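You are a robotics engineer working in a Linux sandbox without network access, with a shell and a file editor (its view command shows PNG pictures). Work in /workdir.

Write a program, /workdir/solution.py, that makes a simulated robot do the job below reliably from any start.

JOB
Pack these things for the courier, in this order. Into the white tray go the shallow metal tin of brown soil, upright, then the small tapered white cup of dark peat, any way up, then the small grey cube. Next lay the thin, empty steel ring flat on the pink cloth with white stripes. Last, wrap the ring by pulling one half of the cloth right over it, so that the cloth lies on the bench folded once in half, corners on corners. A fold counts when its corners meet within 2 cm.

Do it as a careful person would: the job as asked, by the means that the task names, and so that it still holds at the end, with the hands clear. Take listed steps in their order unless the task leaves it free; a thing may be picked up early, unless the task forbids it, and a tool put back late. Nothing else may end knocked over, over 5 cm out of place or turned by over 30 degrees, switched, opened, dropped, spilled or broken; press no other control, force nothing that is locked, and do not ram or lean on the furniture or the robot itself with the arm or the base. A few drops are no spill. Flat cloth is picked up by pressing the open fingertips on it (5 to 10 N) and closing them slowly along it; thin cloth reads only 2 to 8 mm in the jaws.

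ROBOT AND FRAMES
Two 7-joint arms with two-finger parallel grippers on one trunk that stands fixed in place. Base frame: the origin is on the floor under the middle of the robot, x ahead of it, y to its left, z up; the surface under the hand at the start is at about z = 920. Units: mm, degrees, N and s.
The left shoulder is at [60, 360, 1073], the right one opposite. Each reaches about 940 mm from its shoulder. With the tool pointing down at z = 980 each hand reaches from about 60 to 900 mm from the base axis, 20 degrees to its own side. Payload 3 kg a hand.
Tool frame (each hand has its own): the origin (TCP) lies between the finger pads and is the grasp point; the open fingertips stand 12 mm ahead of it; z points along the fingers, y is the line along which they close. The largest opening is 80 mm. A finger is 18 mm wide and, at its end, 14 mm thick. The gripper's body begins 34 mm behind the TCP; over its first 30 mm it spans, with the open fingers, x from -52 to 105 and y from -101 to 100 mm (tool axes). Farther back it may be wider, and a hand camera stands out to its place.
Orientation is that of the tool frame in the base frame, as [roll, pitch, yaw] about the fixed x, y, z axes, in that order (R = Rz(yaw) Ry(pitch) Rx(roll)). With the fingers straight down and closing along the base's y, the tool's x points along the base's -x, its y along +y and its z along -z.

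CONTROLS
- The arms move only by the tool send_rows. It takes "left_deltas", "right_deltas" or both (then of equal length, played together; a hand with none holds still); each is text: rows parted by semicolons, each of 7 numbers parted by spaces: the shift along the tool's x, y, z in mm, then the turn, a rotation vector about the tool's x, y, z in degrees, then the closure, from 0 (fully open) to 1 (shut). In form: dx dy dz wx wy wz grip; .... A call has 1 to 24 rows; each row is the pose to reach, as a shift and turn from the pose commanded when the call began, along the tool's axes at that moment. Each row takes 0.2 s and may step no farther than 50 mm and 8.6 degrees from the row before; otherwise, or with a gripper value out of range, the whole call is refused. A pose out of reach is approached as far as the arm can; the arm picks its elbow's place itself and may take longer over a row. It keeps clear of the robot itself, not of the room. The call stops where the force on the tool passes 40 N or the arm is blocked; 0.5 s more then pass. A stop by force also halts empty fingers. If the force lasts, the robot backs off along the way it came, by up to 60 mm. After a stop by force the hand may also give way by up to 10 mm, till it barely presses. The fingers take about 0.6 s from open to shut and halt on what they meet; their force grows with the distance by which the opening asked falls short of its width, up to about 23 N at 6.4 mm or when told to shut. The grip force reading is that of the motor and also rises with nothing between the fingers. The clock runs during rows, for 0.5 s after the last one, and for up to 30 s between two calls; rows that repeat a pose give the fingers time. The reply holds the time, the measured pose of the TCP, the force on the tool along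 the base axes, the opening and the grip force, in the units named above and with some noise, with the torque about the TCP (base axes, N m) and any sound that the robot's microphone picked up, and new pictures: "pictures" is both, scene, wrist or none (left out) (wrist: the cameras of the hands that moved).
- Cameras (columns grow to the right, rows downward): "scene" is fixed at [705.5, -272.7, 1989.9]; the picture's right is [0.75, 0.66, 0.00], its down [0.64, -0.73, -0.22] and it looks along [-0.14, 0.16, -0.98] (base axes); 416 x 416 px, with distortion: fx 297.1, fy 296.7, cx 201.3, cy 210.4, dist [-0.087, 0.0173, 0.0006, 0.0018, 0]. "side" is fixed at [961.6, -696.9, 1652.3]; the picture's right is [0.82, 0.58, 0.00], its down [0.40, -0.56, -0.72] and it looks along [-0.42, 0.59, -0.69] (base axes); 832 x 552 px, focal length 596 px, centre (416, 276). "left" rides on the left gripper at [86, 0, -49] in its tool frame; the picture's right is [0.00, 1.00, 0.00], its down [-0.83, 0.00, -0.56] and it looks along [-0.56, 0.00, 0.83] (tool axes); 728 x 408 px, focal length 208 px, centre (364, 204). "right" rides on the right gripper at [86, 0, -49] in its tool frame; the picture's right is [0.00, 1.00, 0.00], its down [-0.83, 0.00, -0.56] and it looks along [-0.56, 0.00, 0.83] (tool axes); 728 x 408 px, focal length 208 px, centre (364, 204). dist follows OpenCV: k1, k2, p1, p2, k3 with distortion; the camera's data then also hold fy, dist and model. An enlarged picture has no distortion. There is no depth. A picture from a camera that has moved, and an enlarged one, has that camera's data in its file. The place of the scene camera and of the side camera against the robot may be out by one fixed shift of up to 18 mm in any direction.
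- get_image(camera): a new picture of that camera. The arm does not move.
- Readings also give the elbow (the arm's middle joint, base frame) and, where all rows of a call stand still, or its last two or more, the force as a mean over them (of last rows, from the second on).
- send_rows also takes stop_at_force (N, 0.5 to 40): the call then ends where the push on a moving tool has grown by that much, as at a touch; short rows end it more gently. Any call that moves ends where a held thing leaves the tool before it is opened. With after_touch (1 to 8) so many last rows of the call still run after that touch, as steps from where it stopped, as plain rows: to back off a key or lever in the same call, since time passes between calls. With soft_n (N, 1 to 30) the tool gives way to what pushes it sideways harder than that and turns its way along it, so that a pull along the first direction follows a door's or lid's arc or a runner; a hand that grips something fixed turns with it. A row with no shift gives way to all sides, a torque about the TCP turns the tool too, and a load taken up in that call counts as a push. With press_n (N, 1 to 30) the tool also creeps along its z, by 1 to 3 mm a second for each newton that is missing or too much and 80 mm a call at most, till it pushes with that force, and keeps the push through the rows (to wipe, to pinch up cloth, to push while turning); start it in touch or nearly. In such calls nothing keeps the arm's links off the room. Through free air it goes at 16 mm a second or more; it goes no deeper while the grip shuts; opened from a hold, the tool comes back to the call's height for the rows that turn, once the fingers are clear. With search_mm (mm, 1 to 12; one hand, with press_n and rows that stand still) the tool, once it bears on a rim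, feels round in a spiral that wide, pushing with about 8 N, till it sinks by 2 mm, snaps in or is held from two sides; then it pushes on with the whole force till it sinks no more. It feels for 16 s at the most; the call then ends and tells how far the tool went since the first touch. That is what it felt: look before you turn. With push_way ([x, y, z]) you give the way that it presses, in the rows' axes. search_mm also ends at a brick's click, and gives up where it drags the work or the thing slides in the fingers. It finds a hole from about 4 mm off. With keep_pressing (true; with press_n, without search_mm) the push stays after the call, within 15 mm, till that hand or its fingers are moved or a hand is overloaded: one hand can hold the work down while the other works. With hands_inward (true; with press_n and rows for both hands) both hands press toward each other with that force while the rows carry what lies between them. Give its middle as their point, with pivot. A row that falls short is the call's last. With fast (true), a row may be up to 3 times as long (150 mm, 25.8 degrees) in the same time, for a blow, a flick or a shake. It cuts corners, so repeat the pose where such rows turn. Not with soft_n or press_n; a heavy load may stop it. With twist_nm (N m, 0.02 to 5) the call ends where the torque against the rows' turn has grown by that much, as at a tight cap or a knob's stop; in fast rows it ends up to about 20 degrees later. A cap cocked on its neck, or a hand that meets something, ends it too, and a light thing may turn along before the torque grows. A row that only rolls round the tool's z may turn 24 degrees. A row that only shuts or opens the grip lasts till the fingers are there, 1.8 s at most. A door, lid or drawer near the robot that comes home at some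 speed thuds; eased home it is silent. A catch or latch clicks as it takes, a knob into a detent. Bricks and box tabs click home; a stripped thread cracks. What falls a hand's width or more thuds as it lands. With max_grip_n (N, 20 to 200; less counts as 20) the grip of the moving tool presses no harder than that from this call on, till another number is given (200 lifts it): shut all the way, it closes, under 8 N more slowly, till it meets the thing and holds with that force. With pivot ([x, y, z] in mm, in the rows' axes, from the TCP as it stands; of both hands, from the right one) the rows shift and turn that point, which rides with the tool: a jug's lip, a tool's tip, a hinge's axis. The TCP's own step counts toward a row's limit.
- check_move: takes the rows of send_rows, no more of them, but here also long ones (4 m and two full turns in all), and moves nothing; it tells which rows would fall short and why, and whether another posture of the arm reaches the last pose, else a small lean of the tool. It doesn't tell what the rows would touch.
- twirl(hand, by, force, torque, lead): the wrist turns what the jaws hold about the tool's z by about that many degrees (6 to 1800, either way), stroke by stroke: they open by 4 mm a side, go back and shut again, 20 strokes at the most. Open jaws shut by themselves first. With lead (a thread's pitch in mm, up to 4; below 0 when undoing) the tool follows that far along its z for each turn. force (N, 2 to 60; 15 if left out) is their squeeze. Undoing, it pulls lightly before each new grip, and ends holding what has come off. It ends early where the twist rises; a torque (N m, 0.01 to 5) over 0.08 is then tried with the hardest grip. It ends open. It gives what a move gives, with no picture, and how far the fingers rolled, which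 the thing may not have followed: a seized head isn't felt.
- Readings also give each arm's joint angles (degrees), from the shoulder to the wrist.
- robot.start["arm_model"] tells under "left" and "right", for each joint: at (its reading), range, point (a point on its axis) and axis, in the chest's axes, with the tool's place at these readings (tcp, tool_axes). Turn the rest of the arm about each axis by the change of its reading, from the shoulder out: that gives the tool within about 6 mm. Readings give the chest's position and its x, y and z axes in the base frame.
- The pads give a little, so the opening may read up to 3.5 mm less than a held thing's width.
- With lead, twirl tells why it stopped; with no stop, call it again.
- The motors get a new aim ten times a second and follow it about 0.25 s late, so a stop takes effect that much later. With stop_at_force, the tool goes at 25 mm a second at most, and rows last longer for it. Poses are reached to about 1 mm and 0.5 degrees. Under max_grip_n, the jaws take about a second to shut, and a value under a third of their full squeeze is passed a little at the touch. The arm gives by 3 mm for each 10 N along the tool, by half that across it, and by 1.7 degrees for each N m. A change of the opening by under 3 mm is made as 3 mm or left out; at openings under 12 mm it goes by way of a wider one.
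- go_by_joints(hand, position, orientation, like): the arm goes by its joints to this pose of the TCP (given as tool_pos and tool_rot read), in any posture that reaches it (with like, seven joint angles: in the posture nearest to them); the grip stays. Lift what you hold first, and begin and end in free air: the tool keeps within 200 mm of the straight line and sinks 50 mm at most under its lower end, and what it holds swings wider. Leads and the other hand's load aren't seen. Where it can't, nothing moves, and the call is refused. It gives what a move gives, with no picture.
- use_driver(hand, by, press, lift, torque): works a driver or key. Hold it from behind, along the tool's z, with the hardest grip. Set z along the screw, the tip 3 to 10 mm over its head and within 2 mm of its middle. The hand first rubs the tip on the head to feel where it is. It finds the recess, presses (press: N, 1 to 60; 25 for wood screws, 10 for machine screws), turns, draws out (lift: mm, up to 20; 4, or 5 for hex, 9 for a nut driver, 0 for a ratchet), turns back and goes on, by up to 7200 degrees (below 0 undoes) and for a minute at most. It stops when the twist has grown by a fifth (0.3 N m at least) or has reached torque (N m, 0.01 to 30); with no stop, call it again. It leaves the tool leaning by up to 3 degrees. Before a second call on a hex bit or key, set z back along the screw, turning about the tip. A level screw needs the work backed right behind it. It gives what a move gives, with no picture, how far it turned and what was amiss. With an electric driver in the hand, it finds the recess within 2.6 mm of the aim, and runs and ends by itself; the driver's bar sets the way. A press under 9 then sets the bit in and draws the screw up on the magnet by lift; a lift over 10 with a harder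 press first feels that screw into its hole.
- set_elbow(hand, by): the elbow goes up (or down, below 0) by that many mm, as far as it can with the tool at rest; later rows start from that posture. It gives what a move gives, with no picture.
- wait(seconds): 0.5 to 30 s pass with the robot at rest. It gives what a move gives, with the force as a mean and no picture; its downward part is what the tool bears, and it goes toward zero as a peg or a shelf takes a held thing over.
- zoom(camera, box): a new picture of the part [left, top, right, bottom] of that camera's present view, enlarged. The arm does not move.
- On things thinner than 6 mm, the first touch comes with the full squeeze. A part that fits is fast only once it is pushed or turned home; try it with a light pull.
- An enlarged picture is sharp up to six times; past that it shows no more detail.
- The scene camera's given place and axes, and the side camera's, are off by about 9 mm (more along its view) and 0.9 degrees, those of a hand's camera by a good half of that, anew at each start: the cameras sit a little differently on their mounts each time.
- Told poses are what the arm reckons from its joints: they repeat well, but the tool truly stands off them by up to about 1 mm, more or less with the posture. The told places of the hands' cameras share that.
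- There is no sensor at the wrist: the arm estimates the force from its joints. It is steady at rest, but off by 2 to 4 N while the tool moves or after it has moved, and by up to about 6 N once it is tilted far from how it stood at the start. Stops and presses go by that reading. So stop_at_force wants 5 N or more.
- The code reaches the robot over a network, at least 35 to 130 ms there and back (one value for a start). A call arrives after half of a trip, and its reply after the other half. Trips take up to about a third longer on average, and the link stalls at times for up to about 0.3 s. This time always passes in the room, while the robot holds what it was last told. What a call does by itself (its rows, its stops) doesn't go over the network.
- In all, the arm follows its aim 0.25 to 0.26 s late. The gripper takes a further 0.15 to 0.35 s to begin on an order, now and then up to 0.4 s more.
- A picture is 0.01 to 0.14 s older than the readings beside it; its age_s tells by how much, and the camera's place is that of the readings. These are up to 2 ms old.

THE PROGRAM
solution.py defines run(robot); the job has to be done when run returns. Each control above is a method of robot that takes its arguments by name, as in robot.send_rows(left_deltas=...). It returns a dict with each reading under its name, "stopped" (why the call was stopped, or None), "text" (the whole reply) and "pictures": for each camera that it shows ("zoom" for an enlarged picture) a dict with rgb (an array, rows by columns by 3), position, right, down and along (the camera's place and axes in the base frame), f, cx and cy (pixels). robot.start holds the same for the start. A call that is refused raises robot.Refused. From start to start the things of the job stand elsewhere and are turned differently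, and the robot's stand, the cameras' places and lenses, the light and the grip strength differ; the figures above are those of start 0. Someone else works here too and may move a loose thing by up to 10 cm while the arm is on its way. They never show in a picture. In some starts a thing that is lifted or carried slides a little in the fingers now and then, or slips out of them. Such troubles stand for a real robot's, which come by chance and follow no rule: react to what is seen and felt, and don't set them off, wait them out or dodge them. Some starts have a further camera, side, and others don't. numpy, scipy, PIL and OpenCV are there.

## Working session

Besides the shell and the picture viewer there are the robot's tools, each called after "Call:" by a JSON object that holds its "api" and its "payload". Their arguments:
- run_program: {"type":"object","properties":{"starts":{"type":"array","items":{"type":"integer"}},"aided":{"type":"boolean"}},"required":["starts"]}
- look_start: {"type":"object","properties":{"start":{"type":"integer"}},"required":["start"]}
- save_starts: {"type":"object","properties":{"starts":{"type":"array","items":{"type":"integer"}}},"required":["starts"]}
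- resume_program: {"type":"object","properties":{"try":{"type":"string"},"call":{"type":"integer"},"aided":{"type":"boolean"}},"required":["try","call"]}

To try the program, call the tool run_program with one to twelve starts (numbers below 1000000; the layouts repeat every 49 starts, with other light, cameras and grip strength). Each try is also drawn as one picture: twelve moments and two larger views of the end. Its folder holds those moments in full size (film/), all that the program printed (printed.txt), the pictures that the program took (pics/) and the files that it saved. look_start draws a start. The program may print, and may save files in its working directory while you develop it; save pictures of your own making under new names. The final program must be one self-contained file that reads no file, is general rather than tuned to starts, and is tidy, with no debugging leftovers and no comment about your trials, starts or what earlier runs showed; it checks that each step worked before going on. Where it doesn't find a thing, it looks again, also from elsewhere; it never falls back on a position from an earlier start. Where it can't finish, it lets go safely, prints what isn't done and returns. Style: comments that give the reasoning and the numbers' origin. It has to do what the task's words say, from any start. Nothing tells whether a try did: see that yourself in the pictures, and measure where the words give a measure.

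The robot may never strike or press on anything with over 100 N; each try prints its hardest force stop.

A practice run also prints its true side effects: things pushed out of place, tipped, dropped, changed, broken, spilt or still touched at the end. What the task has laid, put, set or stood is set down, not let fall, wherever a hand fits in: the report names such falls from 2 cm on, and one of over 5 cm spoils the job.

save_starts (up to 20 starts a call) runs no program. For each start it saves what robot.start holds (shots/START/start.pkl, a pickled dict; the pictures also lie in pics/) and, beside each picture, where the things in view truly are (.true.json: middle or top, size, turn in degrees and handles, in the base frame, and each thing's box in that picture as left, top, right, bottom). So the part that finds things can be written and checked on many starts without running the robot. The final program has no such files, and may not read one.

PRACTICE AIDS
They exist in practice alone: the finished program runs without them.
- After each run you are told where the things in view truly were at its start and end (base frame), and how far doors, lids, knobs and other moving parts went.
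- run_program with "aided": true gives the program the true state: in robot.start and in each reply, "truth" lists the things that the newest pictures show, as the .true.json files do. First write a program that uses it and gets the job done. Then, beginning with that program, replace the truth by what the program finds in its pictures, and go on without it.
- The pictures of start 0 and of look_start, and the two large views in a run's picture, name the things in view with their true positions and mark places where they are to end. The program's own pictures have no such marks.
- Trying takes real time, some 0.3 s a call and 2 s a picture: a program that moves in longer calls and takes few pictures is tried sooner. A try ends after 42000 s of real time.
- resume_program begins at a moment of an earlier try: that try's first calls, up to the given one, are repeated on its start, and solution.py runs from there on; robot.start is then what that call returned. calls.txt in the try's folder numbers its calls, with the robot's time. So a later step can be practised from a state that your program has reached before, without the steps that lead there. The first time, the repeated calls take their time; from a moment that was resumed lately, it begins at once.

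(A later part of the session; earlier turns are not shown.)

```bash
cd /workdir; cat dev/d_plan.py
```

```text
# ---------------------------------------------------------------- planning

HOPELESS = 80  # a cost that means a collision of some millimetres, or a pose out of reach
GRAZE = 25  # the cost of a gap of 1 mm; any nearer, a finger may catch the wall that a fallen thing lies at
HOVER = 45  # from this far over a thing the hand's camera sees all of its top
CARRY = 45  # a load's foot goes this far over the bench: 15 mm over the tray's rim
TILTS = (0, 10, 20, 30, 40, -10, -15, -20, -30)  # leaning clears the rail and lengthens the reach


def crowding(points, obstacles, margin=5.0):
    """A cost for each set of points: 30 for a touch, and a third of that for each margin more."""
    return sum(30 * np.exp(-obstacle.gap(points).min(-1) / margin) for obstacle in obstacles)


def arm_crowding(hand, poses, obstacles, margin=5.0, load=None):
    """The crowding of the hand and the forearm at each pose, the bench's share included."""
    points = hand_points(poses[:, 5].max())
    body = carried(np.vstack(BODY), poses)
    bench = 30 * np.exp((BENCH - body[..., 2].min(-1)) / margin)
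    points = carried(points if load is None else np.vstack([points, load]), poses)
    standing = [obstacle for obstacle in obstacles if not isinstance(obstacle, Column)]
    return bench + crowding(points, obstacles, margin) + crowding(forearm(hand, poses), standing, margin)


def cheapest(poses, costs, rest):
    """The best pose, with its cost. The dear rest of the cost is reckoned only where it can matter."""
    order, best = np.argsort(costs), (np.inf, None)
    for start in range(0, len(order), 100):
        batch = order[start:start + 100]
        if costs[batch[0]] > min(best[0], HOPELESS):
            break
        totals = costs[batch] + rest(poses[batch])
        if totals.min() < min(best[0], HOPELESS):
            best = totals.min(), poses[batch[totals.argmin()]]
    return best


def best_grip(hand, thing, tilt, obstacles):
    """The best pose with this tilt for taking hold of a thing, with its cost."""
    kind = thing.kind
    # Beside the rail a thing may be taken off its middle, and one with sides also a little askew:
    # the jaws then turn it square.
    if kind.period:
        side, skew, offset = grid(range(0, 360, 90), range(-20, 21, 5), range(-20, 21, 5)).T
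        yaw, slant = thing.yaw + side + skew, np.radians(abs(skew))
        # A lying cup is rather taken across its axis. Its ends slant, so it is 12 mm longer in the jaws.
        endwise = kind.lying * (side % 180 > 0)
        width = 2 * (kind.half[1] / np.cos(slant) + (abs(offset) + 9) * np.tan(slant)) + 12 * endwise
        costs = 0.25 * abs(skew) + 0.05 * offset ** 2 + 12 * endwise  # held off its middle, it may swing out
        costs += HOPELESS * ((width > 70) | kind.lying & (abs(offset) > 5))
    else:
        yaw, offset = grid(range(0, 360, 10), (-6, 0, 6)).T
        width, costs = np.full(len(yaw), 2 * kind.half[1]), abs(offset)
    lean = np.radians(abs(tilt))
    height = max(kind.grip, 12 * np.cos(lean) + 9.5 * np.sin(lean) + 4)  # the tips stay 4 mm up
    poses = np.c_[thing.xy + offset[:, None] * heading(yaw), np.tile([thing.foot + height, 0, tilt], (len(yaw), 1)),
                  np.minimum(width + 16, 80)]
    poses[:, 3] = yaw
    poses = unwound(hand, poses)
    # With the camera's side down, the camera sees the thing at a poor angle.
    costs = costs + strain(hand, poses) + max(0.06 * tilt, -0.2 * tilt) + 0.004 * abs(twist(hand, poses))

    def rest(batch):
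        # The room that the fingers sweep counts too, or they might close over the tray's thin wall.
        swept = np.vstack(fingers(2 * kind.half[1]) + fingers(2 * kind.half[1] + 14))
        tight = arm_crowding(hand, batch, obstacles, load=swept)
        tight += HOPELESS * kind.lying * (tight > GRAZE)
        return tight + crowding(carried(np.vstack(BODY), batch), [thing], 2.5)

    return cheapest(poses, costs, rest)


def holding(thing, grip, pose):
    """The thing as it stands when the hand that took it at the grip is at this pose."""
    turn = pose[3] - grip[3]
    return replace(thing, xy=pose[:2] + spin(turn) @ (thing.xy - grip[:2]), yaw=thing.yaw + turn,
                   foot=thing.foot + pose[2] - grip[2])


def load_points(thing, grip):
    return (thing.points() - grip[:3]) @ axes(grip)


def best_set_down(hand, thing, grip, places, obstacles, reserved):
    """The best pose, with its cost, for setting a held thing down on one of the places.

    The tilt stays that of the grip, so the thing stays upright. The reserved things aren't
    there yet: the fingers may use their room, the thing may not.
    """
    number, turn = grid(range(len(places)), range(0, 360, 15)).T
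    offset = norm(thing.xy - grip[:2]) * heading(bearing(thing.xy - grip[:2]) + turn)
    poses = np.tile(opened(grip, 2 * thing.kind.half[1] + 10), (len(turn), 1))
    poses[:, :2] = places[number.astype(int), :2] - offset
    poses[:, 2] += places[0, 2] - thing.foot
    poses[:, 3] += turn
    poses = unwound(hand, poses)
    load = load_points(thing, grip)
    tips = np.vstack(fingers(poses[0, 5]))[::2]
    costs = (strain(hand, poses) + 0.006 * abs(poses[:, 3] - grip[3])
             + crowding(carried(load, poses), [*obstacles, *reserved], 4)
             + 0.5 * crowding(carried(tips, poses), obstacles, 4))
    return cheapest(poses, costs, lambda batch: arm_crowding(hand, batch, obstacles, 4))


def best_transfer(thing, places, obstacles, reserved, barred):
    """The hand, the grip and the pose for setting down that serve best together."""
    grips = [(*best_grip(hand, thing, tilt, obstacles), hand) for hand in HANDS for tilt in TILTS
             if (hand, tilt) not in barred]
    best = (np.inf, None)
    for cost, grip, hand in sorted(grips, key=lambda option: option[0]):
        cost += 0.02 * max(0, -SIDE[hand] * thing.xy[1])  # each hand rather keeps to its side
        if cost < best[0] - 1:
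            more, end = best_set_down(hand, thing, grip, places, obstacles, reserved)
            best = min(best, (cost + more, hand, grip, end), key=lambda option: option[0])
    if best[1] is None:
        raise Trouble(f"no hand has the room and the reach for the {thing.kind.name}")
    return best[1:]


def best_peek(tin, obstacles):
    """The hand and the pose over a fallen tin from which the camera sees one of its ends."""
    def cost(option):
        hand, pose = option
        return strain(hand, pose) + arm_crowding(hand, pose[None], obstacles)[0]

    return min(((hand, unwound(hand, np.r_[tin.xy, tin.foot + tin.kind.height + HOVER, tin.yaw + side, 0, 80]))
                for hand in HANDS for side in (0, 180)), key=cost)


def best_righting(tin, place, obstacles):
    """The hand, the grip and the pose for standing a fallen tin up at a place.

    The jaws take it across and swing it about their own line, as far as the hand clears the bench.
    Past 25 degrees it tips onto its base anyway; the farther it is swung, the softer it settles.
    From upside down it takes two goes, and the first has to pass 65 degrees to lay it on its side.
    """
    options = []
    swings = ((180, -15, 50), (180, 0, 50), (0, 40, -25), (0, 20, -25))  # the camera's side, and two tilts
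    if tin.kind is UPTURNED_TIN:
        swings = [(side, *tilts) for side in range(0, 360, 20) for tilts in ((-25, 50), (50, -25))]
    for hand, (side, tilt, swung) in itertools.product(HANDS, swings):
        grip = np.r_[tin.xy, tin.foot + tin.kind.grip, tin.yaw + side, tilt, 2 * tin.kind.half[1] + 14]
        poses = unwound(hand, [grip, *(np.r_[place, BENCH + 27, yaw, swung, 80] for yaw in range(0, 360, 15))])
        costs = strain(hand, poses) + 0.006 * abs(poses[:, 3] - poses[0, 3]) - 0.1 * abs(swung - tilt)
        tight = arm_crowding(hand, poses[:1], obstacles)[0]
        ends = costs[1:] + arm_crowding(hand, poses[1:], obstacles)
        if tight < GRAZE:
            options.append((costs[0] + tight + ends.min(), hand, poses[0], poses[1 + ends.argmin()]))
    cost, *best = min(options, key=lambda option: option[0], default=[np.inf])
    log("righting", [option[0] for option in options], best)
    if cost > HOPELESS:
        raise Trouble("the tin has fallen where no hand can stand it up")
    return best


def route(hand, start, goal, obstacles, least=0, load=None, ground=None):
    """A path from pose to pose, as low and short as leaves room: up, across by one bend, and down.

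    It rises by least or more. A load rather stays over the ground, a hull known to be bench.
    """
    way = goal - start
    aside = heading(bearing(way) + 90)
    rises = [rise for rise in (0, 15, 35, 60, 100, 150) if rise >= least]
    options = []
    for rise, along, swerve, turn in grid(rises, (0.2, 0.5, 0.8), range(-150, 151, 50), (0, 0.5, 1)):
        z = min(start[2], goal[2]) + rise
        bend = np.r_[start[:2] + along * way[:2] + swerve * aside, max(z, start[2] + along * way[2]),
                     start[3:5] + turn * way[3:5], goal[5]]
        path = [at_height(start, max(start[2], z)), bend, at_height(goal, max(goal[2], z)), goal]
        legs = np.diff([start, *path], axis=0)
        cost = 0.15 * np.maximum(norm(legs[:, :3]) / STEADY[0], norm(legs[:, 3:5]) / STEADY[1]).sum() + 0.02 * rise
        if load is not None:  # what slips falls far from a height, and farther past the bench's edge
            cost += 0.3 * rise + max(0, (ground.equations @ np.r_[bend[:2], 1]).max())
        options.append((cost, path))
    ends = np.array([start, goal])  # what is tight there can't be helped
    tight, strained = arm_crowding(hand, ends, obstacles, 7, load).max(), strain(hand, ends).max()
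    best = (np.inf, None)
    for cost, path in sorted(options, key=lambda option: option[0]):
        if cost > best[0] - 1:
            break
        poses = steps(path[:3], (20, 12, 80))
        crowd = arm_crowding(hand, poses, obstacles, 7, load)
        cost += max(crowd.max() - tight, 0) + 0.1 * crowd.sum() + 3 * max(strain(hand, poses).max() - strained, 0)
        best = min(best, (cost, path), key=lambda option: option[0])
    return best[1]


def best_hook(ring, obstacles):
    """The hand and the two poses for hooking a fingertip into a far ring and drawing it nearer."""
    options = []
    for hand in HANDS:
        way = ring.xy - SHOULDER[hand][:2]
        # By the arm's model, a tilt of 50 gives the longest reach that keeps the hand off the bench:
        # 930 mm. The tips' lower edge, 15 mm under the TCP, then dips 8 mm in behind the near wall.
        reach = min(norm(way) - 18, 928)
        poses = unwound(hand, [np.r_[SHOULDER[hand][:2] + (reach - drawn) * unit(way), BENCH + RING.height + 7,
                                     bearing(way) + 180, 50, 0] for drawn in (0, 30, 60)])
        # The forearm lies low then, and must not pass over the tray's load.
        cost = arm_crowding(hand, poses, obstacles).max() + 2 * (norm(way) - 18 - reach)
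        options.append((cost, hand, poses[0], poses[-1]))
    cost, *best = min(options, key=lambda option: option[0])
    if cost > HOPELESS / 2:
        raise Trouble("the ring lies out of reach")
    return best


# Seats in the tray's frame. They leave each thing about 10 mm all round, and its fingers too.
SEATS = {TIN: (0, -36), CUP: (-45, 28), CUBE: (45, 28)}


def seats(tray, away, packed):
    """The things at their seats, mirrored to suit what is packed and keep the tall cube from a place."""
    def mirrored(signs):
        return {kind: Thing(kind, tray.xy + spin(tray.yaw) @ (seat * signs), tray.yaw, TRAY_FLOOR)
                for kind, seat in SEATS.items()}

    def cost(things):
        return 5 * sum(norm(things[thing.kind].xy - thing.xy) for thing in packed) - norm(things[CUBE].xy - away)

    return min(map(mirrored, grid((-1, 1), (-1, 1))), key=cost)


def tray_places(tray, kind):
    """Places on the tray's floor where the thing fits."""
    room = np.subtract(TRAY.half, TRAY_WALL + kind.half[0] + 5)
    places = tray.xy + grid(*(np.linspace(-half, half, int(half / 4) + 1) for half in room)) @ spin(tray.yaw).T
    return np.c_[places, np.full(len(places), TRAY_FLOOR)]


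class Fold:
    """One way of folding: for each hand, the corner that it takes and the one that this goes onto."""
    # The jaws close across the edge. The outer fingertip has to stand 0 to 7 mm on the cloth: with
    # less the cloth pleats, with more the tab that the pinch turns over won't open again.
    OPENING, EDGE_INSET = 28, 17
    SIDE_INSET = 30  # nearer to the side, the corner curls over
    # The fingertips, 12 mm below the TCP, pinch on the cloth, and let go high enough for the tab to
    # drop out. The cloth that hangs from them then lays the pinched spot 18 mm ahead of the TCP.
    PINCH_Z, RELEASE_Z, LEAD = CLOTH_TOP + 12, CLOTH_TOP + 25, 18
    # The jaws then open to 40 mm and go on by this much, so that the rear finger strokes the tab flat.
    STROKE, STROKE_OPENING = 47, 40
    ARC = 105  # the free half is 135 mm long; a lower arc leaves it slack, so the other half lies still

    def __init__(self, source, target):
        self.source, self.target = dict(zip(HANDS, source)), dict(zip(HANDS, target))
        self.middle = np.mean([source, target], (0, 1))
        self.inset = dict.fromkeys(HANDS, self.EDGE_INSET)  # of the pinch, from the corner
        # Cloth is never quite square, and doesn't shear: a half can only be mirrored in a crease.
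        # The corners miss least if that is halfway between square to the sides and along the edges.
        along = unit(np.sum(target - source, 0))
        edge = unit(source[0] + target[0] - source[1] - target[1])
        self.way = unit(2 * along - (along @ edge) * edge)
        self.left = unit(edge - (edge @ self.way) * self.way)

    def mirrored(self, place):
        return place - 2 * ((place - self.middle) @ self.way) * self.way

    def pose(self, hand, corner, along, z, tilt, opening):
        """A pose by a corner, with the jaws closing along the fold's way and the camera outward."""
        outward = SIDE[hand] * self.left
        xy = corner + along * self.way - self.SIDE_INSET * outward
        return unwound(hand, np.r_[xy, z, bearing(-outward), tilt, opening])

    def ends(self, hand, obstacles):
        """The cost, and the poses of the pinch and the release at the tilts that suit them best."""
        def best(corner, along, z, dislike, stroke):
            poses, strokes = (
                np.array([self.pose(hand, corner, *place, tilt, opening) for tilt in range(-20, 21, 5)])
                for *place, opening in ((along, z, self.OPENING), (along + stroke, self.PINCH_Z, self.STROKE_OPENING)))
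            costs = dislike * abs(poses[:, 4]) + np.max(
                [strain(hand, part) + arm_crowding(hand, part, obstacles) for part in (poses, strokes)], 0)
            return costs.min(), poses[costs.argmin()]

        source, inset = self.source[hand], self.inset[hand]
        cost, pinch = best(source, inset, self.PINCH_Z, 0.4, 0)
        more, release = best(self.mirrored(source), -inset - self.LEAD, self.RELEASE_Z, 0.2, self.STROKE)
        return cost + more, pinch, release

    def arc(self, pinch, release, first, last):
        """Poses along the arc from one angle to another, with the jaws shut."""
        angles = np.radians(np.linspace(first, last, int(abs(last - first) / 10) + 1))[:, None]
        poses = pinch + (release - pinch) * (1 - np.cos(angles)) / 2
        poses[:, 2] += self.ARC * np.sin(angles[:, 0])
        poses[:, 5] = 0
        return poses

    def ring_place(self):
        """On the half that stays, with its side 10 mm from the crease.

        There the cloth rises for the bend anyway. Nearer to the edge, the ring pulls the corners in.
        """
        return self.middle + (RING.half[0] + 10) * self.way


def folds(corners):
    """The ways of folding for which the hands stand side by side, each on its own side."""
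    for i in range(4):
        a, b, c, d = np.roll(corners, i, 0)
        source, target = np.array([[a, b], [d, c]] if a[1] > b[1] else [[b, a], [c, d]])
        if abs(bearing(source[0] - source[1]) - 90) < 60:
            yield Fold(source, target)
```

```bash
cd /workdir; sed -n 1,330p dev/e_job.py
```

```text
# ---------------------------------------------------------------- the job

# A score is the share of an outline that shows as an edge. Stray edges line up with under half of it.
FOUND, SURE = 0.47, 0.55
GRIP_REACH = 905  # from the shoulder, at a tilt of 40
PARK = {hand: np.array([330, 480 * SIDE[hand], 1220, -45 * SIDE[hand], 10, 80.0]) for hand in HANDS}
# Two stands for the first look, counted from the cloth's middle. They turn the cameras every
# way, which is what tells a mount's errors from the cloth's place.
STANDS = [{"left": (0, 180, 1260, -90, 25, 80), "right": (10, -300, 1260, 20, 15, 80)},
          {"left": (-120, 490, 1270, -10, 12, 80), "right": (0, -80, 1260, 90, 25, 80)}]


class Job:
    def __init__(self, robot):
        self.rig = Rig(robot)
        self.fixed = [Column(hand) for hand in HANDS]
        self.things = {}
        self.cloth = None
        self.ground = None  # the hull of what stands on the bench
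        self.way = None  # the way in which the cloth's free half will go

    # ---- looking

    def obstacles(self, without=None):
        return self.fixed + [thing for kind, thing in self.things.items() if kind != without]

    def ways(self, goals):
        """The moves, one after another, that take the hands to these poses without their meeting."""
        rig = self.rig
        for least in (0, 150):
            paths = {hand: route(hand, rig.pose[hand], goal, self.obstacles(), least) for hand, goal in goals.items()}
            singly = [{hand: path} for hand, path in paths.items()]
            for stages in [[paths]] + [singly, singly[::-1]] * (len(paths) - 1):
                if rig.can_follow(*stages):
                    return stages
        raise Trouble("the arms find no way there")

    def go(self, goals):
        """Take empty hands to their poses. A hand that is given none gets out of the way."""
        rig = self.rig
        goals = {hand: unwound(hand, goals.get(hand, PARK[hand])) for hand in sorted(HANDS, key=goals.__contains__)}
        for _ in range(3):
            left = {hand: goal for hand, goal in goals.items() if abs(goal - rig.pose[hand]).max() > 5}
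            if not left or all(rig.tried(stage) for stage in self.ways(left)):
                return
        raise Trouble("the arms are held up on their way")

    def carry_route(self, hand, kind, load, start, end, before=()):
        """The lowest way that the arm can follow with a load, from one pose to just over another."""
        above = opened(at_height(end, end[2] + CARRY - (kind is not RING) * (TRAY_FLOOR - BENCH)), 0)
        for least in (0, 60, 100, 150):
            path = route(hand, start, above, self.obstacles(kind), least, load, self.ground)
            if self.rig.can_follow({hand: [*before, start, *path, end]}):
                return path
        raise Trouble(f"the arm finds no way for the {kind.name}")

    def look(self, middle, *hands):
        return [self.rig.view(hand) for hand in hands] + [self.rig.scene_view(middle, 230)]

    def note(self, thing):
        """Keep a thing's place. What lies in the tray goes along with it."""
        tray = self.things.get(TRAY)
        inside = tray and {kind: other for kind, other in {**self.things, thing.kind: thing}.items()
                           if kind is not TRAY and tray.beside(other.xy) < 0}
        if inside and thing.kind is TRAY:
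            turn = wrap(thing.yaw - tray.yaw, TRAY.period)
            for kind, other in inside.items():
                xy = thing.xy + spin(turn) @ (other.xy - tray.xy)
                self.things[kind] = replace(other, xy=xy, yaw=other.yaw + turn)
        self.things[thing.kind] = replace(thing, foot=TRAY_FLOOR if thing.kind in (inside or ()) else BENCH)

    def update(self, views, middle, held=None):
        """Note where the things near this place are now. Returns the kinds that were seen."""
        seen = []
        for kind in sorted(self.things, key=lambda kind: kind is not TRAY):
            old = self.things[kind]
            if kind != held and old.beside(middle) < 200:
                others = [thing for thing in self.things.values() if thing.kind != held]
                new = spot(old.kind, views, old.xy, 125, others, old.foot)
                log("  update", kind.name, new.xy, new.yaw, new.score, new.xy - old.xy)
                # A lying thing's outline is plainer, and other edges mimic it better.
                needed, share = (SURE, 0.5) if old.kind.lying else (FOUND, 0.85)
                if new.score > needed:
                    self.note(new)
                    seen.append(kind)
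                # What is mostly hidden matches poorly, but still about the best where it was.
                elif spot(old.kind, views, old.xy, 4, [], old.foot).score > max(0.18, share * new.score):
                    log("    still there")
                    seen.append(kind)
        return seen

    def look_round(self):
        """Look at the cloth from all sides till the cameras agree on it. Returns the views and its middle."""
        rig = self.rig
        views = [rig.view(hand, rig.reading["pictures"][hand]) for hand in HANDS]
        views.append(rig.scene_view(AREA_MIDDLE, 450))
        for _ in range(3):
            for stand in STANDS:
                corners = pink_corners(views, AREA_MIDDLE, AREA_HALF, 3)
                middle = AREA_MIDDLE if corners is None else corners.mean(0)
                rig.tried({hand: [drawn_in(hand, np.r_[middle, 0, 0, 0, 0] + pose)] for hand, pose in stand.items()})
                views += [rig.view(hand) for hand in HANDS] + [rig.scene_view(AREA_MIDDLE, 450)]
            if calibrate(views, middle):
                return views, middle
            views = views[-3:]  # the cloth may have been moved between two looks
        raise Trouble("the cameras do not agree on the cloth")

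    def survey(self):
        """Calibrate the cameras, and find the cloth, the things and what is in the way."""
        rig = self.rig
        views, middle = self.look_round()
        self.cloth = Cloth(views, middle)
        log("corners", self.cloth.corners.ravel())
        rail = find_rail([view for view in views if view.camera is not rig.cameras["scene"]])
        log(rail)
        for kind in (TRAY, TIN, CUBE, RING, CUP):  # the cup, as the easiest to mistake, comes last
            thing = spot(kind, views, AREA_MIDDLE, AREA_HALF, self.things.values())
            log("  found", thing.kind.name, thing.xy, thing.yaw, thing.score)
            if thing.score > FOUND:
                self.things[kind] = thing
        known = [thing.beside for thing in self.things.values()] + ([rail.gap] if rail else [])
        known.append(lambda cells: norm(cells[..., :2] - middle) - 200)
        self.fixed += ([rail] if rail else []) + find_clutter(views, known)
        standing = [*self.things.values(), *([rail] if rail else [])]
        self.ground = ConvexHull([*self.cloth.corners, *(thing.xy for thing in standing)])

    def look_down(self, place, number=0):
        """Look at a place from high up; with each number from another side."""
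        hand = HANDS[int(place[1] < 0)]
        way = place - SHOULDER[hand][:2]
        stand = SHOULDER[hand][:2] + way * np.clip(norm(way), 330, 600) / norm(way)
        with suppress(Trouble):  # from wherever the hand gets to, it still sees much
            # With a tilt of 25 the camera looks nearly straight down, from 60 mm beside the TCP.
            self.go({hand: np.r_[stand, 1150, bearing(way) - SIDE[hand] * 45 * (number % 3), 25, 80]})
        return self.look(place, hand)

    def search(self, kind):
        """Look for a thing, standing or fallen: round its last place, then all over the bench."""
        places = [self.things[kind].xy] if kind in self.things else []
        views, doubtful = [], []
        for number, place in enumerate([*places, *places, *grid((450, 750), (300, 0, -300))]):
            views += self.look_down(place, number)
            self.update(views[-2:], place, kind)
            thing = max((spot(shape, views, place, 190, self.things.values()) for shape in SHAPES.get(kind, [kind])),
                        key=lambda thing: thing.score)
            log("  search", kind.name, thing.kind.lying, thing.kind.rim, thing.xy, thing.yaw, thing.score)
            # Seen from one side only, a glare can pass for a thing.
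            if thing.score > (FOUND if number else SURE):
                return self.note(thing)
            doubtful += [thing] if number else []
        # White on white, a lying cup shows only its shaded side: a third of its outline.
        if kind == CUP and TRAY in self.things:
            thing = spot(LYING_CUP, views, self.things[TRAY].xy, 70, self.things.values())
            log("  in tray", thing.xy, thing.score)
            if thing.score > 0.32:
                print("The cup is nowhere else, and shows faintly at the tray.")
                return self.note(thing)
        thing = max(doubtful, key=lambda thing: thing.score)
        if thing.score < 0.85 * FOUND:
            raise Trouble(f"the {kind.name} is not to be seen")
        print(f"The {kind.name} shows only faintly.")
        return self.note(thing)

    def in_place(self, kind):
        thing = self.things[kind]
        if kind is RING:
            fold = self.fold()
            along, across = (thing.xy - fold.ring_place()) @ spin(bearing(fold.way))
            return -7 < along < 12 and abs(across) < 25  # off the crease, but not much farther than planned
        return not thing.kind.upset and self.things[TRAY].beside(thing.points()).max() < 0

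    # ---- moving things

    def places(self, kind):
        """Where the thing may be set down, and the seats that it has to leave free."""
        if kind is RING:
            return np.r_[self.fold().ring_place(), BENCH + 1][None], []
        tray = self.things[TRAY]
        packed = [self.things[other] for other in list(SEATS)[:list(SEATS).index(kind)]]
        later = list(SEATS)[len(packed) + 1:]
        chosen = seats(tray, self.cloth.middle, packed)
        return tray_places(tray, kind), [chosen[other] for other in later]

    def draw_ring_nearer(self):
        rig, ring = self.rig, self.things[RING]
        hand, hook, drawn = best_hook(ring, self.obstacles(RING))
        self.go({hand: at_height(hook, hook[2] + 30)})
        rig.lower(hand, hook)
        rig.play({hand: steps([rig.pose[hand], at_height(drawn, rig.pose[hand][2])], GENTLE)}, stop_at_force=10)
        self.rise(hand, RING)
        if RING not in self.update(self.look(ring.xy, hand), ring.xy):
            self.search(RING)

    def stand_tin_up(self):
        """Stand it on the cloth, the one place that is sure to have room for a leaning hand."""
        tin = self.things[TIN]
        hand, pose = best_peek(tin, self.obstacles(TIN))
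        self.go({hand: pose})
        views = self.look(tin.xy, hand)
        if TIN not in self.update(views, tin.xy) or norm(self.things[TIN].xy - tin.xy) > 15:
            return self.search(TIN)
        tin = soil_ahead(self.things[TIN], views[0]) if tin.kind is LYING_TIN else self.things[TIN]
        hand, grip, end = best_righting(tin, self.cloth.middle, self.obstacles(TIN))
        log("righting", tin.kind, hand, grip, end)
        self.go({hand: at_height(grip, pose[2])})
        with suppress(Trouble):  # the search tells whether it worked
            self.take(hand, LYING_TIN, grip)
        self.unload(hand, LYING_TIN, end)
        self.search(TIN)

    def approach(self, kind, failed):
        """Bring a hand over the thing and see that it is still there. Returns the hand and its grip.

        Grips that the arm can't make are added to the failed ones.
        """
        for _ in range(10):
            planned = self.things[kind]
            if kind is RING and min(norm(planned.xy - SHOULDER[hand][:2]) for hand in HANDS) > GRIP_REACH:
                self.draw_ring_nearer()
                continue
            if planned.kind.upset:
                self.stand_tin_up()
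                continue
            places, reserved = self.places(kind)
            barred = [(hand, grip[4]) for hand, grip in failed if planned.beside(grip) < 0]
            hand, grip, end = best_transfer(planned, places, self.obstacles(kind), reserved, barred)
            log("approach", kind.name, hand, grip, end)
            try:
                self.go({hand: at_height(grip, planned.foot + kind.height + HOVER)})
                self.carry_route(hand, kind, load_points(planned, grip), at_height(grip, grip[2] + CARRY), end, [grip])
            except Trouble:
                failed.append((hand, grip))
                continue
            if kind not in self.update(self.look(planned.xy, hand), planned.xy):
                self.search(kind)
                continue
            thing = self.things[kind]
            shift = np.r_[thing.xy - planned.xy, 0, wrap(thing.yaw - planned.yaw, kind.period or 360), 0, 0]
            # The plan leaves room for small shifts. A lying cup's yaw is known only to 10 degrees.
            if norm(shift[:2]) < 8 and abs(shift[3]) < 8 + 10 * thing.kind.lying:
                return hand, grip + shift
        raise Trouble(f"could not get over the {kind.name}")

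    def take(self, hand, kind, grip):
        rig = self.rig
        if rig.lower(hand, grip) > 3:
            raise Trouble(f"the hand met something on its way down to the {kind.name}")
        width = rig.jaws(hand, 0, max_grip_n=20 if kind is RING else 200)  # the thin ring gives
        log("width", width)
        # The pads give by up to 3.5 mm, and the cup is gripped under its rim or, lying, by its ends.
        if not -8 < width - 2 * kind.half[1] < (14 if kind is LYING_CUP else 4):
            raise Trouble(f"the jaws read {width:.0f} mm, which is not the {kind.name}")
        rig.load[hand] = load_points(self.things[kind], grip)
        self.carry(hand, kind, [opened(at_height(grip, grip[2] + CARRY), 0)], GENTLE)

    def carry(self, hand, kind, path, pace):
        self.rig.move({hand: path}, pace)
        if self.rig.width(hand) < kind.half[1]:
            raise Trouble(f"the {kind.name} slipped out of the fingers")

    def carry_to(self, hand, kind, pose):
        rig = self.rig
        self.carry(hand, kind, self.carry_route(hand, kind, rig.load[hand], rig.pose[hand], pose), STEADY)

    def put(self, hand, kind, grip):
        """Carry the thing to its place, see that the place is still there, and set it down."""
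        rig, thing = self.rig, self.things[kind]
        stepped_back, felt = False, []
        for _ in range(6):
            places, reserved = self.places(kind)
            pose = best_set_down(hand, thing, grip, places, self.obstacles(kind), reserved + felt)[1]
            if pose is None:
                raise Trouble(f"there is no room to set the {kind.name} down")
            log("put", pose)
            self.carry_to(hand, kind, pose)
            views = self.look(pose[:2], hand)
            seen = self.update(views, pose[:2], kind)
            if kind is RING and not self.cloth_in_place(views):
                self.find_cloth(views)
            elif kind is not RING and TRAY not in seen and not stepped_back:
                self.carry_to(hand, kind, grip)  # the arm may hide the tray: step back for a clear view
                stepped_back = TRAY in self.update(self.look(pose[:2], hand), pose[:2], kind)
                if not stepped_back:
                    raise Lost("the tray is not where it was")
                continue
            if norm(self.places(kind)[0].mean(0) - places.mean(0)) > 5:
                stepped_back = False
                continue
            above = rig.pose[hand].copy()
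            short = rig.lower(hand, opened(at_height(pose, pose[2] - 1), 0))
            log("short", short)
            if rig.width(hand) < kind.half[1]:
                raise Trouble(f"the {kind.name} slipped out of the fingers")
            if short < 18:  # it may have slid down in the fingers; the tray's rim is 26 mm high
                self.note(holding(thing, grip, pose))
                return self.release(hand, kind, pose[5])
            felt.append(replace(holding(thing, grip, pose), kind=PEG))  # something unseen lies there
            self.carry(hand, kind, [above], GENTLE)
        raise Trouble(f"the place for the {kind.name} is not clear")

    def release(self, hand, kind, opening):
        rig = self.rig
        rig.jaws(hand, max(opening, rig.width(hand) + 8), max_grip_n=200)
        rig.load[hand] = None
        self.rise(hand, kind)

    def rise(self, hand, kind):
        pose = self.rig.pose[hand]
        self.rig.move({hand: [at_height(pose, max(pose[2], BENCH + kind.height + HOVER + 10))]}, (15, 3, 80))

    def unload(self, hand, kind, pose):
        """Set down at this pose what the hand still holds, if anything, and draw back."""
        rig = self.rig
        if rig.load[hand] is not None and rig.width(hand) > kind.half[1]:
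            with suppress(Trouble):
                self.carry(hand, kind, [at_height(rig.pose[hand], max(pose[2] + CARRY, rig.pose[hand][2]))], GENTLE)
                self.carry_to(hand, kind, pose)
                rig.lower(hand, opened(pose, 0))
            if rig.width(hand) > kind.half[1] and rig.pose[hand][2] > pose[2] + 18:
                raise Trouble(f"the {kind.name} can't be set down")
        if rig.load[hand] is not None:
            self.note(replace(self.things[kind], xy=rig.pose[hand][:2].copy()))
        if rig.width(hand) < kind.half[1]:  # empty jaws open only once they are clear of the thing
            self.rise(hand, kind)
        self.release(hand, kind, pose[5])

    def bring(self, kind):
        """One step of the packing: do it, look at the result, and do it again if need be."""
        for needed in (TRAY, kind):
            if needed not in self.things:
```

```bash
cd /workdir; sed -n 331,560p dev/e_job.py
```

```text
                self.search(needed)
        failed = []
        for _ in range(8):
            if self.in_place(kind):
                return
            hand, grip = self.approach(kind, failed)
            if self.in_place(kind):  # so the look from near by says
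                return
            kind = self.things[kind].kind  # as it stands or lies now
            try:
                self.take(hand, kind, grip)
                self.put(hand, kind, grip)
            except Trouble as trouble:
                print(f"Trying again: {trouble}.")
                slipped = self.rig.load[hand] is not None and self.rig.width(hand) < kind.half[1]
                if not slipped and not isinstance(trouble, Lost):
                    failed.append((hand, grip))
                self.unload(hand, kind, grip)  # back where it came from
                self.search(TRAY if isinstance(trouble, Lost) else kind)
                continue
            place = self.things[kind].xy
            seen = self.update(self.look(place, hand), place)
            if kind not in seen:
                self.search(kind)
            elif kind is not RING and TRAY not in seen:
                self.search(TRAY)
        if not self.in_place(kind):
            raise Trouble(f"the {kind.name} would not stay where it was put")

    def pack(self, kind):
        """Put a thing into the tray. Before and after, see to any that should be there and isn't."""
        for due in 2 * list(SEATS)[:list(SEATS).index(kind) + 1]:
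            self.bring(due)

    def check_tray(self):
        """A last look at the tray, as the arms have worked beside it since it was packed."""
        place = self.things[TRAY].xy
        seen = self.update(self.look_down(place), place)
        for kind in (TRAY, *SEATS):
            if kind not in seen:
                self.search(kind)
        self.pack(CUBE)

    def lay_ring(self):
        self.choose_fold()
        self.bring(RING)

    # ---- the cloth

    def cloth_in_place(self, views):
        shift = self.cloth.shift(views, self.cloth.middle, 190)
        return shift is not None and norm(shift) < 6

    def find_cloth(self, views=()):
        """Measure the cloth anew, from both sides with the hands that are free."""
        free = [hand for hand in HANDS if self.rig.load[hand] is None]
        middle = self.cloth.middle
        for hand in free:
            x, _, *rest = STANDS[hand == "right"][hand]
            pose = np.r_[middle + (x, SIDE[hand] * (170 if len(free) == 2 else 300)), rest]
            self.rig.tried({hand: route(hand, self.rig.pose[hand], drawn_in(hand, pose), self.obstacles())})
        self.cloth = Cloth([*views, *self.look(middle, *free)], middle)
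        log("cloth found", self.cloth.corners.ravel())

    def choose_fold(self):
        """Choose the easiest fold that the two arms can make without meeting."""
        options = []
        for fold in folds(self.cloth.corners):
            ends = {hand: fold.ends(hand, self.obstacles(RING)) for hand in HANDS}
            # Of two that are alike, rather the one toward the robot.
            options.append((sum(end[0] for end in ends.values()) + 0.1 * fold.way[0], fold, ends))
        options.sort(key=lambda option: option[0])
        for cost, fold, ends in options + options[:1]:
            self.way = fold.way
            log("fold option", cost, fold.way)
            if self.rig.can_follow({hand: [at_height(PARK[hand], 1250)] for hand in HANDS},
                                   {hand: [at_height(ends[hand][1], BENCH + 90)] for hand in HANDS},
                                   {hand: fold.arc(*ends[hand][1:], 0, 180)[::6] for hand in HANDS}):
                return

    def fold(self):
        return max(folds(self.cloth.corners), key=lambda fold: fold.way @ self.way)

    def over_corners(self):
        """Bring both hands over their corners and measure these from near by. Returns the fold."""
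        for _ in range(3):
            fold = self.fold()
            self.go({hand: at_height(fold.ends(hand, self.obstacles(RING))[1], BENCH + 90) for hand in HANDS})
            views = self.look(fold.middle, *HANDS)
            self.update(views, fold.middle)
            if not self.cloth_in_place(views):
                self.find_cloth()
            elif not self.in_place(RING):
                self.bring(RING)
            else:
                for hand in HANDS:
                    edge = fold.pose(hand, fold.source[hand], 0, 0, 0, 0)[:2]
                    fold.inset[hand] -= self.cloth.bulge(views, edge, -fold.way)
                log("insets", fold.inset)
                return fold
        raise Trouble("the cloth and the ring do not lie still")

    def press(self, openings, force):
        """Press the fingertips of both hands on the cloth, for one row at each of these openings."""
        self.rig.play({hand: np.array([opened(self.rig.pose[hand], opening) for opening in openings])
                       for hand in HANDS}, press_n=force)

    def holds_cloth(self):
        log("widths", [self.rig.width(hand) for hand in HANDS])
        return all(self.rig.width(hand) > 0.9 for hand in HANDS)  # thin cloth reads 2 mm or more

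    def swing(self, fold, ends, first, last):
        self.rig.play({hand: steps([self.rig.pose[hand], *fold.arc(*ends[hand], first, last)], STEADY)
                       for hand in HANDS})

    def smooth(self, fold):
        """Let go, stroke the tabs open with the rear fingers, and press their bends flat."""
        rig, wide = self.rig, fold.STROKE_OPENING
        start = {hand: rig.pose[hand].copy() for hand in HANDS}

        def move(pace, *points):
            rig.move({hand: [np.r_[pose[:2] + along * fold.way, fold.PINCH_Z + up, pose[3:5], wide]
                             for along, up in points] for hand, pose in start.items()}, pace)

        # The rear fingertip goes from 20 mm behind the TCP onto the bend, 6 mm over the lower layer.
        move((10, 3, 12), (0, fold.RELEASE_Z - fold.PINCH_Z))
        move((14, 3, 30), (0, 6), (fold.STROKE, 6))
        self.press([wide] * 4, 7)
        move((20, 3, 30), (fold.STROKE, 66))

    def pull_over(self):
        """One try at the fold. Returns it with its corners as last seen, or None if a grip failed."""
        rig, fold = self.rig, self.over_corners()
        ends = {hand: fold.ends(hand, self.obstacles(RING))[1:] for hand in HANDS}
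        log("fold", ends)
        rig.move({hand: [at_height(ends[hand][0], fold.PINCH_Z + 4)] for hand in HANDS}, STEADY)
        self.press([fold.OPENING] * 5, 7)
        self.press([*np.linspace(fold.OPENING, 0, 9)[1:], 0], 7)
        if self.holds_cloth():
            self.swing(fold, ends, 20, 90)
        if self.holds_cloth():
            # The pinch drags the cloth along, by nearly half of the jaws' opening.
            views = self.look(fold.middle, *HANDS)
            for hand in HANDS:
                shift = self.cloth.shift(views, fold.target[hand])
                shift = -12 * fold.way if shift is None else shift
                ends[hand][1][:2] += shift
                fold.target[hand] = fold.target[hand] + shift
            self.swing(fold, ends, 100, 180)
        if self.holds_cloth():
            self.smooth(fold)
            return fold
        # Lay the cloth open again with whichever hand still has it.
        pinch, release = ends["left"]
        gone = np.clip((rig.pose["left"] - pinch)[:2] @ fold.way / norm((release - pinch)[:2]), 0, 1)
        if gone > 0.02:
            self.swing(fold, ends, np.degrees(np.arccos(1 - 2 * gone)), 20)
            rig.move({hand: [opened(at_height(ends[hand][0], fold.RELEASE_Z), 0)] for hand in HANDS}, STEADY)
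        rig.move({hand: [opened(rig.pose[hand], 30), opened(at_height(rig.pose[hand], BENCH + 80), 30)]
                  for hand in HANDS}, (20, 3, 12))
        return None

    def check_fold(self, fold):
        """Measure by how much the corners on each side miss each other, and see that the ring is hidden."""
        # The hands go back along their arc, which is known to be clear, to halfway down the sides.
        rig = self.rig
        rig.tried({hand: [fold.pose(hand, fold.target[hand], -70, BENCH + 160, *rig.pose[hand][4:])] for hand in HANDS})
        views = self.look(fold.middle + 75 * fold.way, *HANDS)
        for hand in HANDS:
            outward, target = SIDE[hand] * fold.left, fold.target[hand]
            corner = cloth_corner(views, target, outward + fold.way)
            beyond = pink_reach(views, target - 150 * fold.way - 35 * outward, -fold.way, 40)
            if corner is None or beyond is None:
                raise Trouble(f"the fold is not to be seen on the {hand}")
            # The outline shows only a top corner that sticks out. One that falls short is given away by
            # the crease: of the side's length, what isn't in the lower layer or the bend (4 mm) is on top.
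            out = np.maximum([(corner - target) @ fold.way, (corner - target) @ outward], 0)
            over = self.cloth.side - 4 - 2 * (150 + beyond)
            log("  over", over, "outline", corner - target)
            miss = max(norm(out), abs(over))
            if miss > 20:
                raise Trouble(f"the cloth's corners on the {hand} miss each other by {miss:.0f} mm")
        if spot(RING, views, self.things[RING].xy, 125, []).score > FOUND:
            raise Trouble("the ring is not covered")

    def wrap_ring(self):
        for _ in range(4):
            if fold := self.pull_over():
                return self.check_fold(fold)
            print("Trying again: a hand lost the cloth.")
            self.find_cloth()
        raise Trouble("the fingers would not hold the cloth")

    def let_go(self):
        """Set down whatever is still held, open the jaws and raise the hands."""
        rig = self.rig
        for hand in HANDS:
            if rig.pose[hand][5] == 0:
                short = rig.lower(hand, at_height(rig.pose[hand], BENCH + 18))
                if short > 3 and not rig.reading["stopped"]:
                    print(f"The {hand} hand can't set down what it holds, and keeps hold of it.")
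                    continue
                rig.jaws(hand, min(rig.width(hand) + 20, 80))
            if rig.pose[hand][2] < BENCH + 150:
                rig.play({hand: steps([rig.pose[hand], at_height(rig.pose[hand], BENCH + 170)], STEADY)})


def run(robot):
    job = Job(robot)
    todo = [("finding the things", job.survey),
            ("the tin into the tray", lambda: job.pack(TIN)),
            ("the cup into the tray", lambda: job.pack(CUP)),
            ("the cube into the tray", lambda: job.pack(CUBE)),
            ("the ring onto the cloth", job.lay_ring),
            ("the fold over the ring", job.wrap_ring),
            ("the last look at the tray", job.check_tray)]
    try:
        while todo:
            todo[0][1]()
            print(f"Done: {todo.pop(0)[0]}.")
    except Exception as trouble:  # whatever went wrong, the hands still have to let go
        log(__import__("traceback").format_exc())
        print(f"Not done: {'; '.join(name for name, _ in todo)}. Reason: {trouble}.")
    job.let_go()
```

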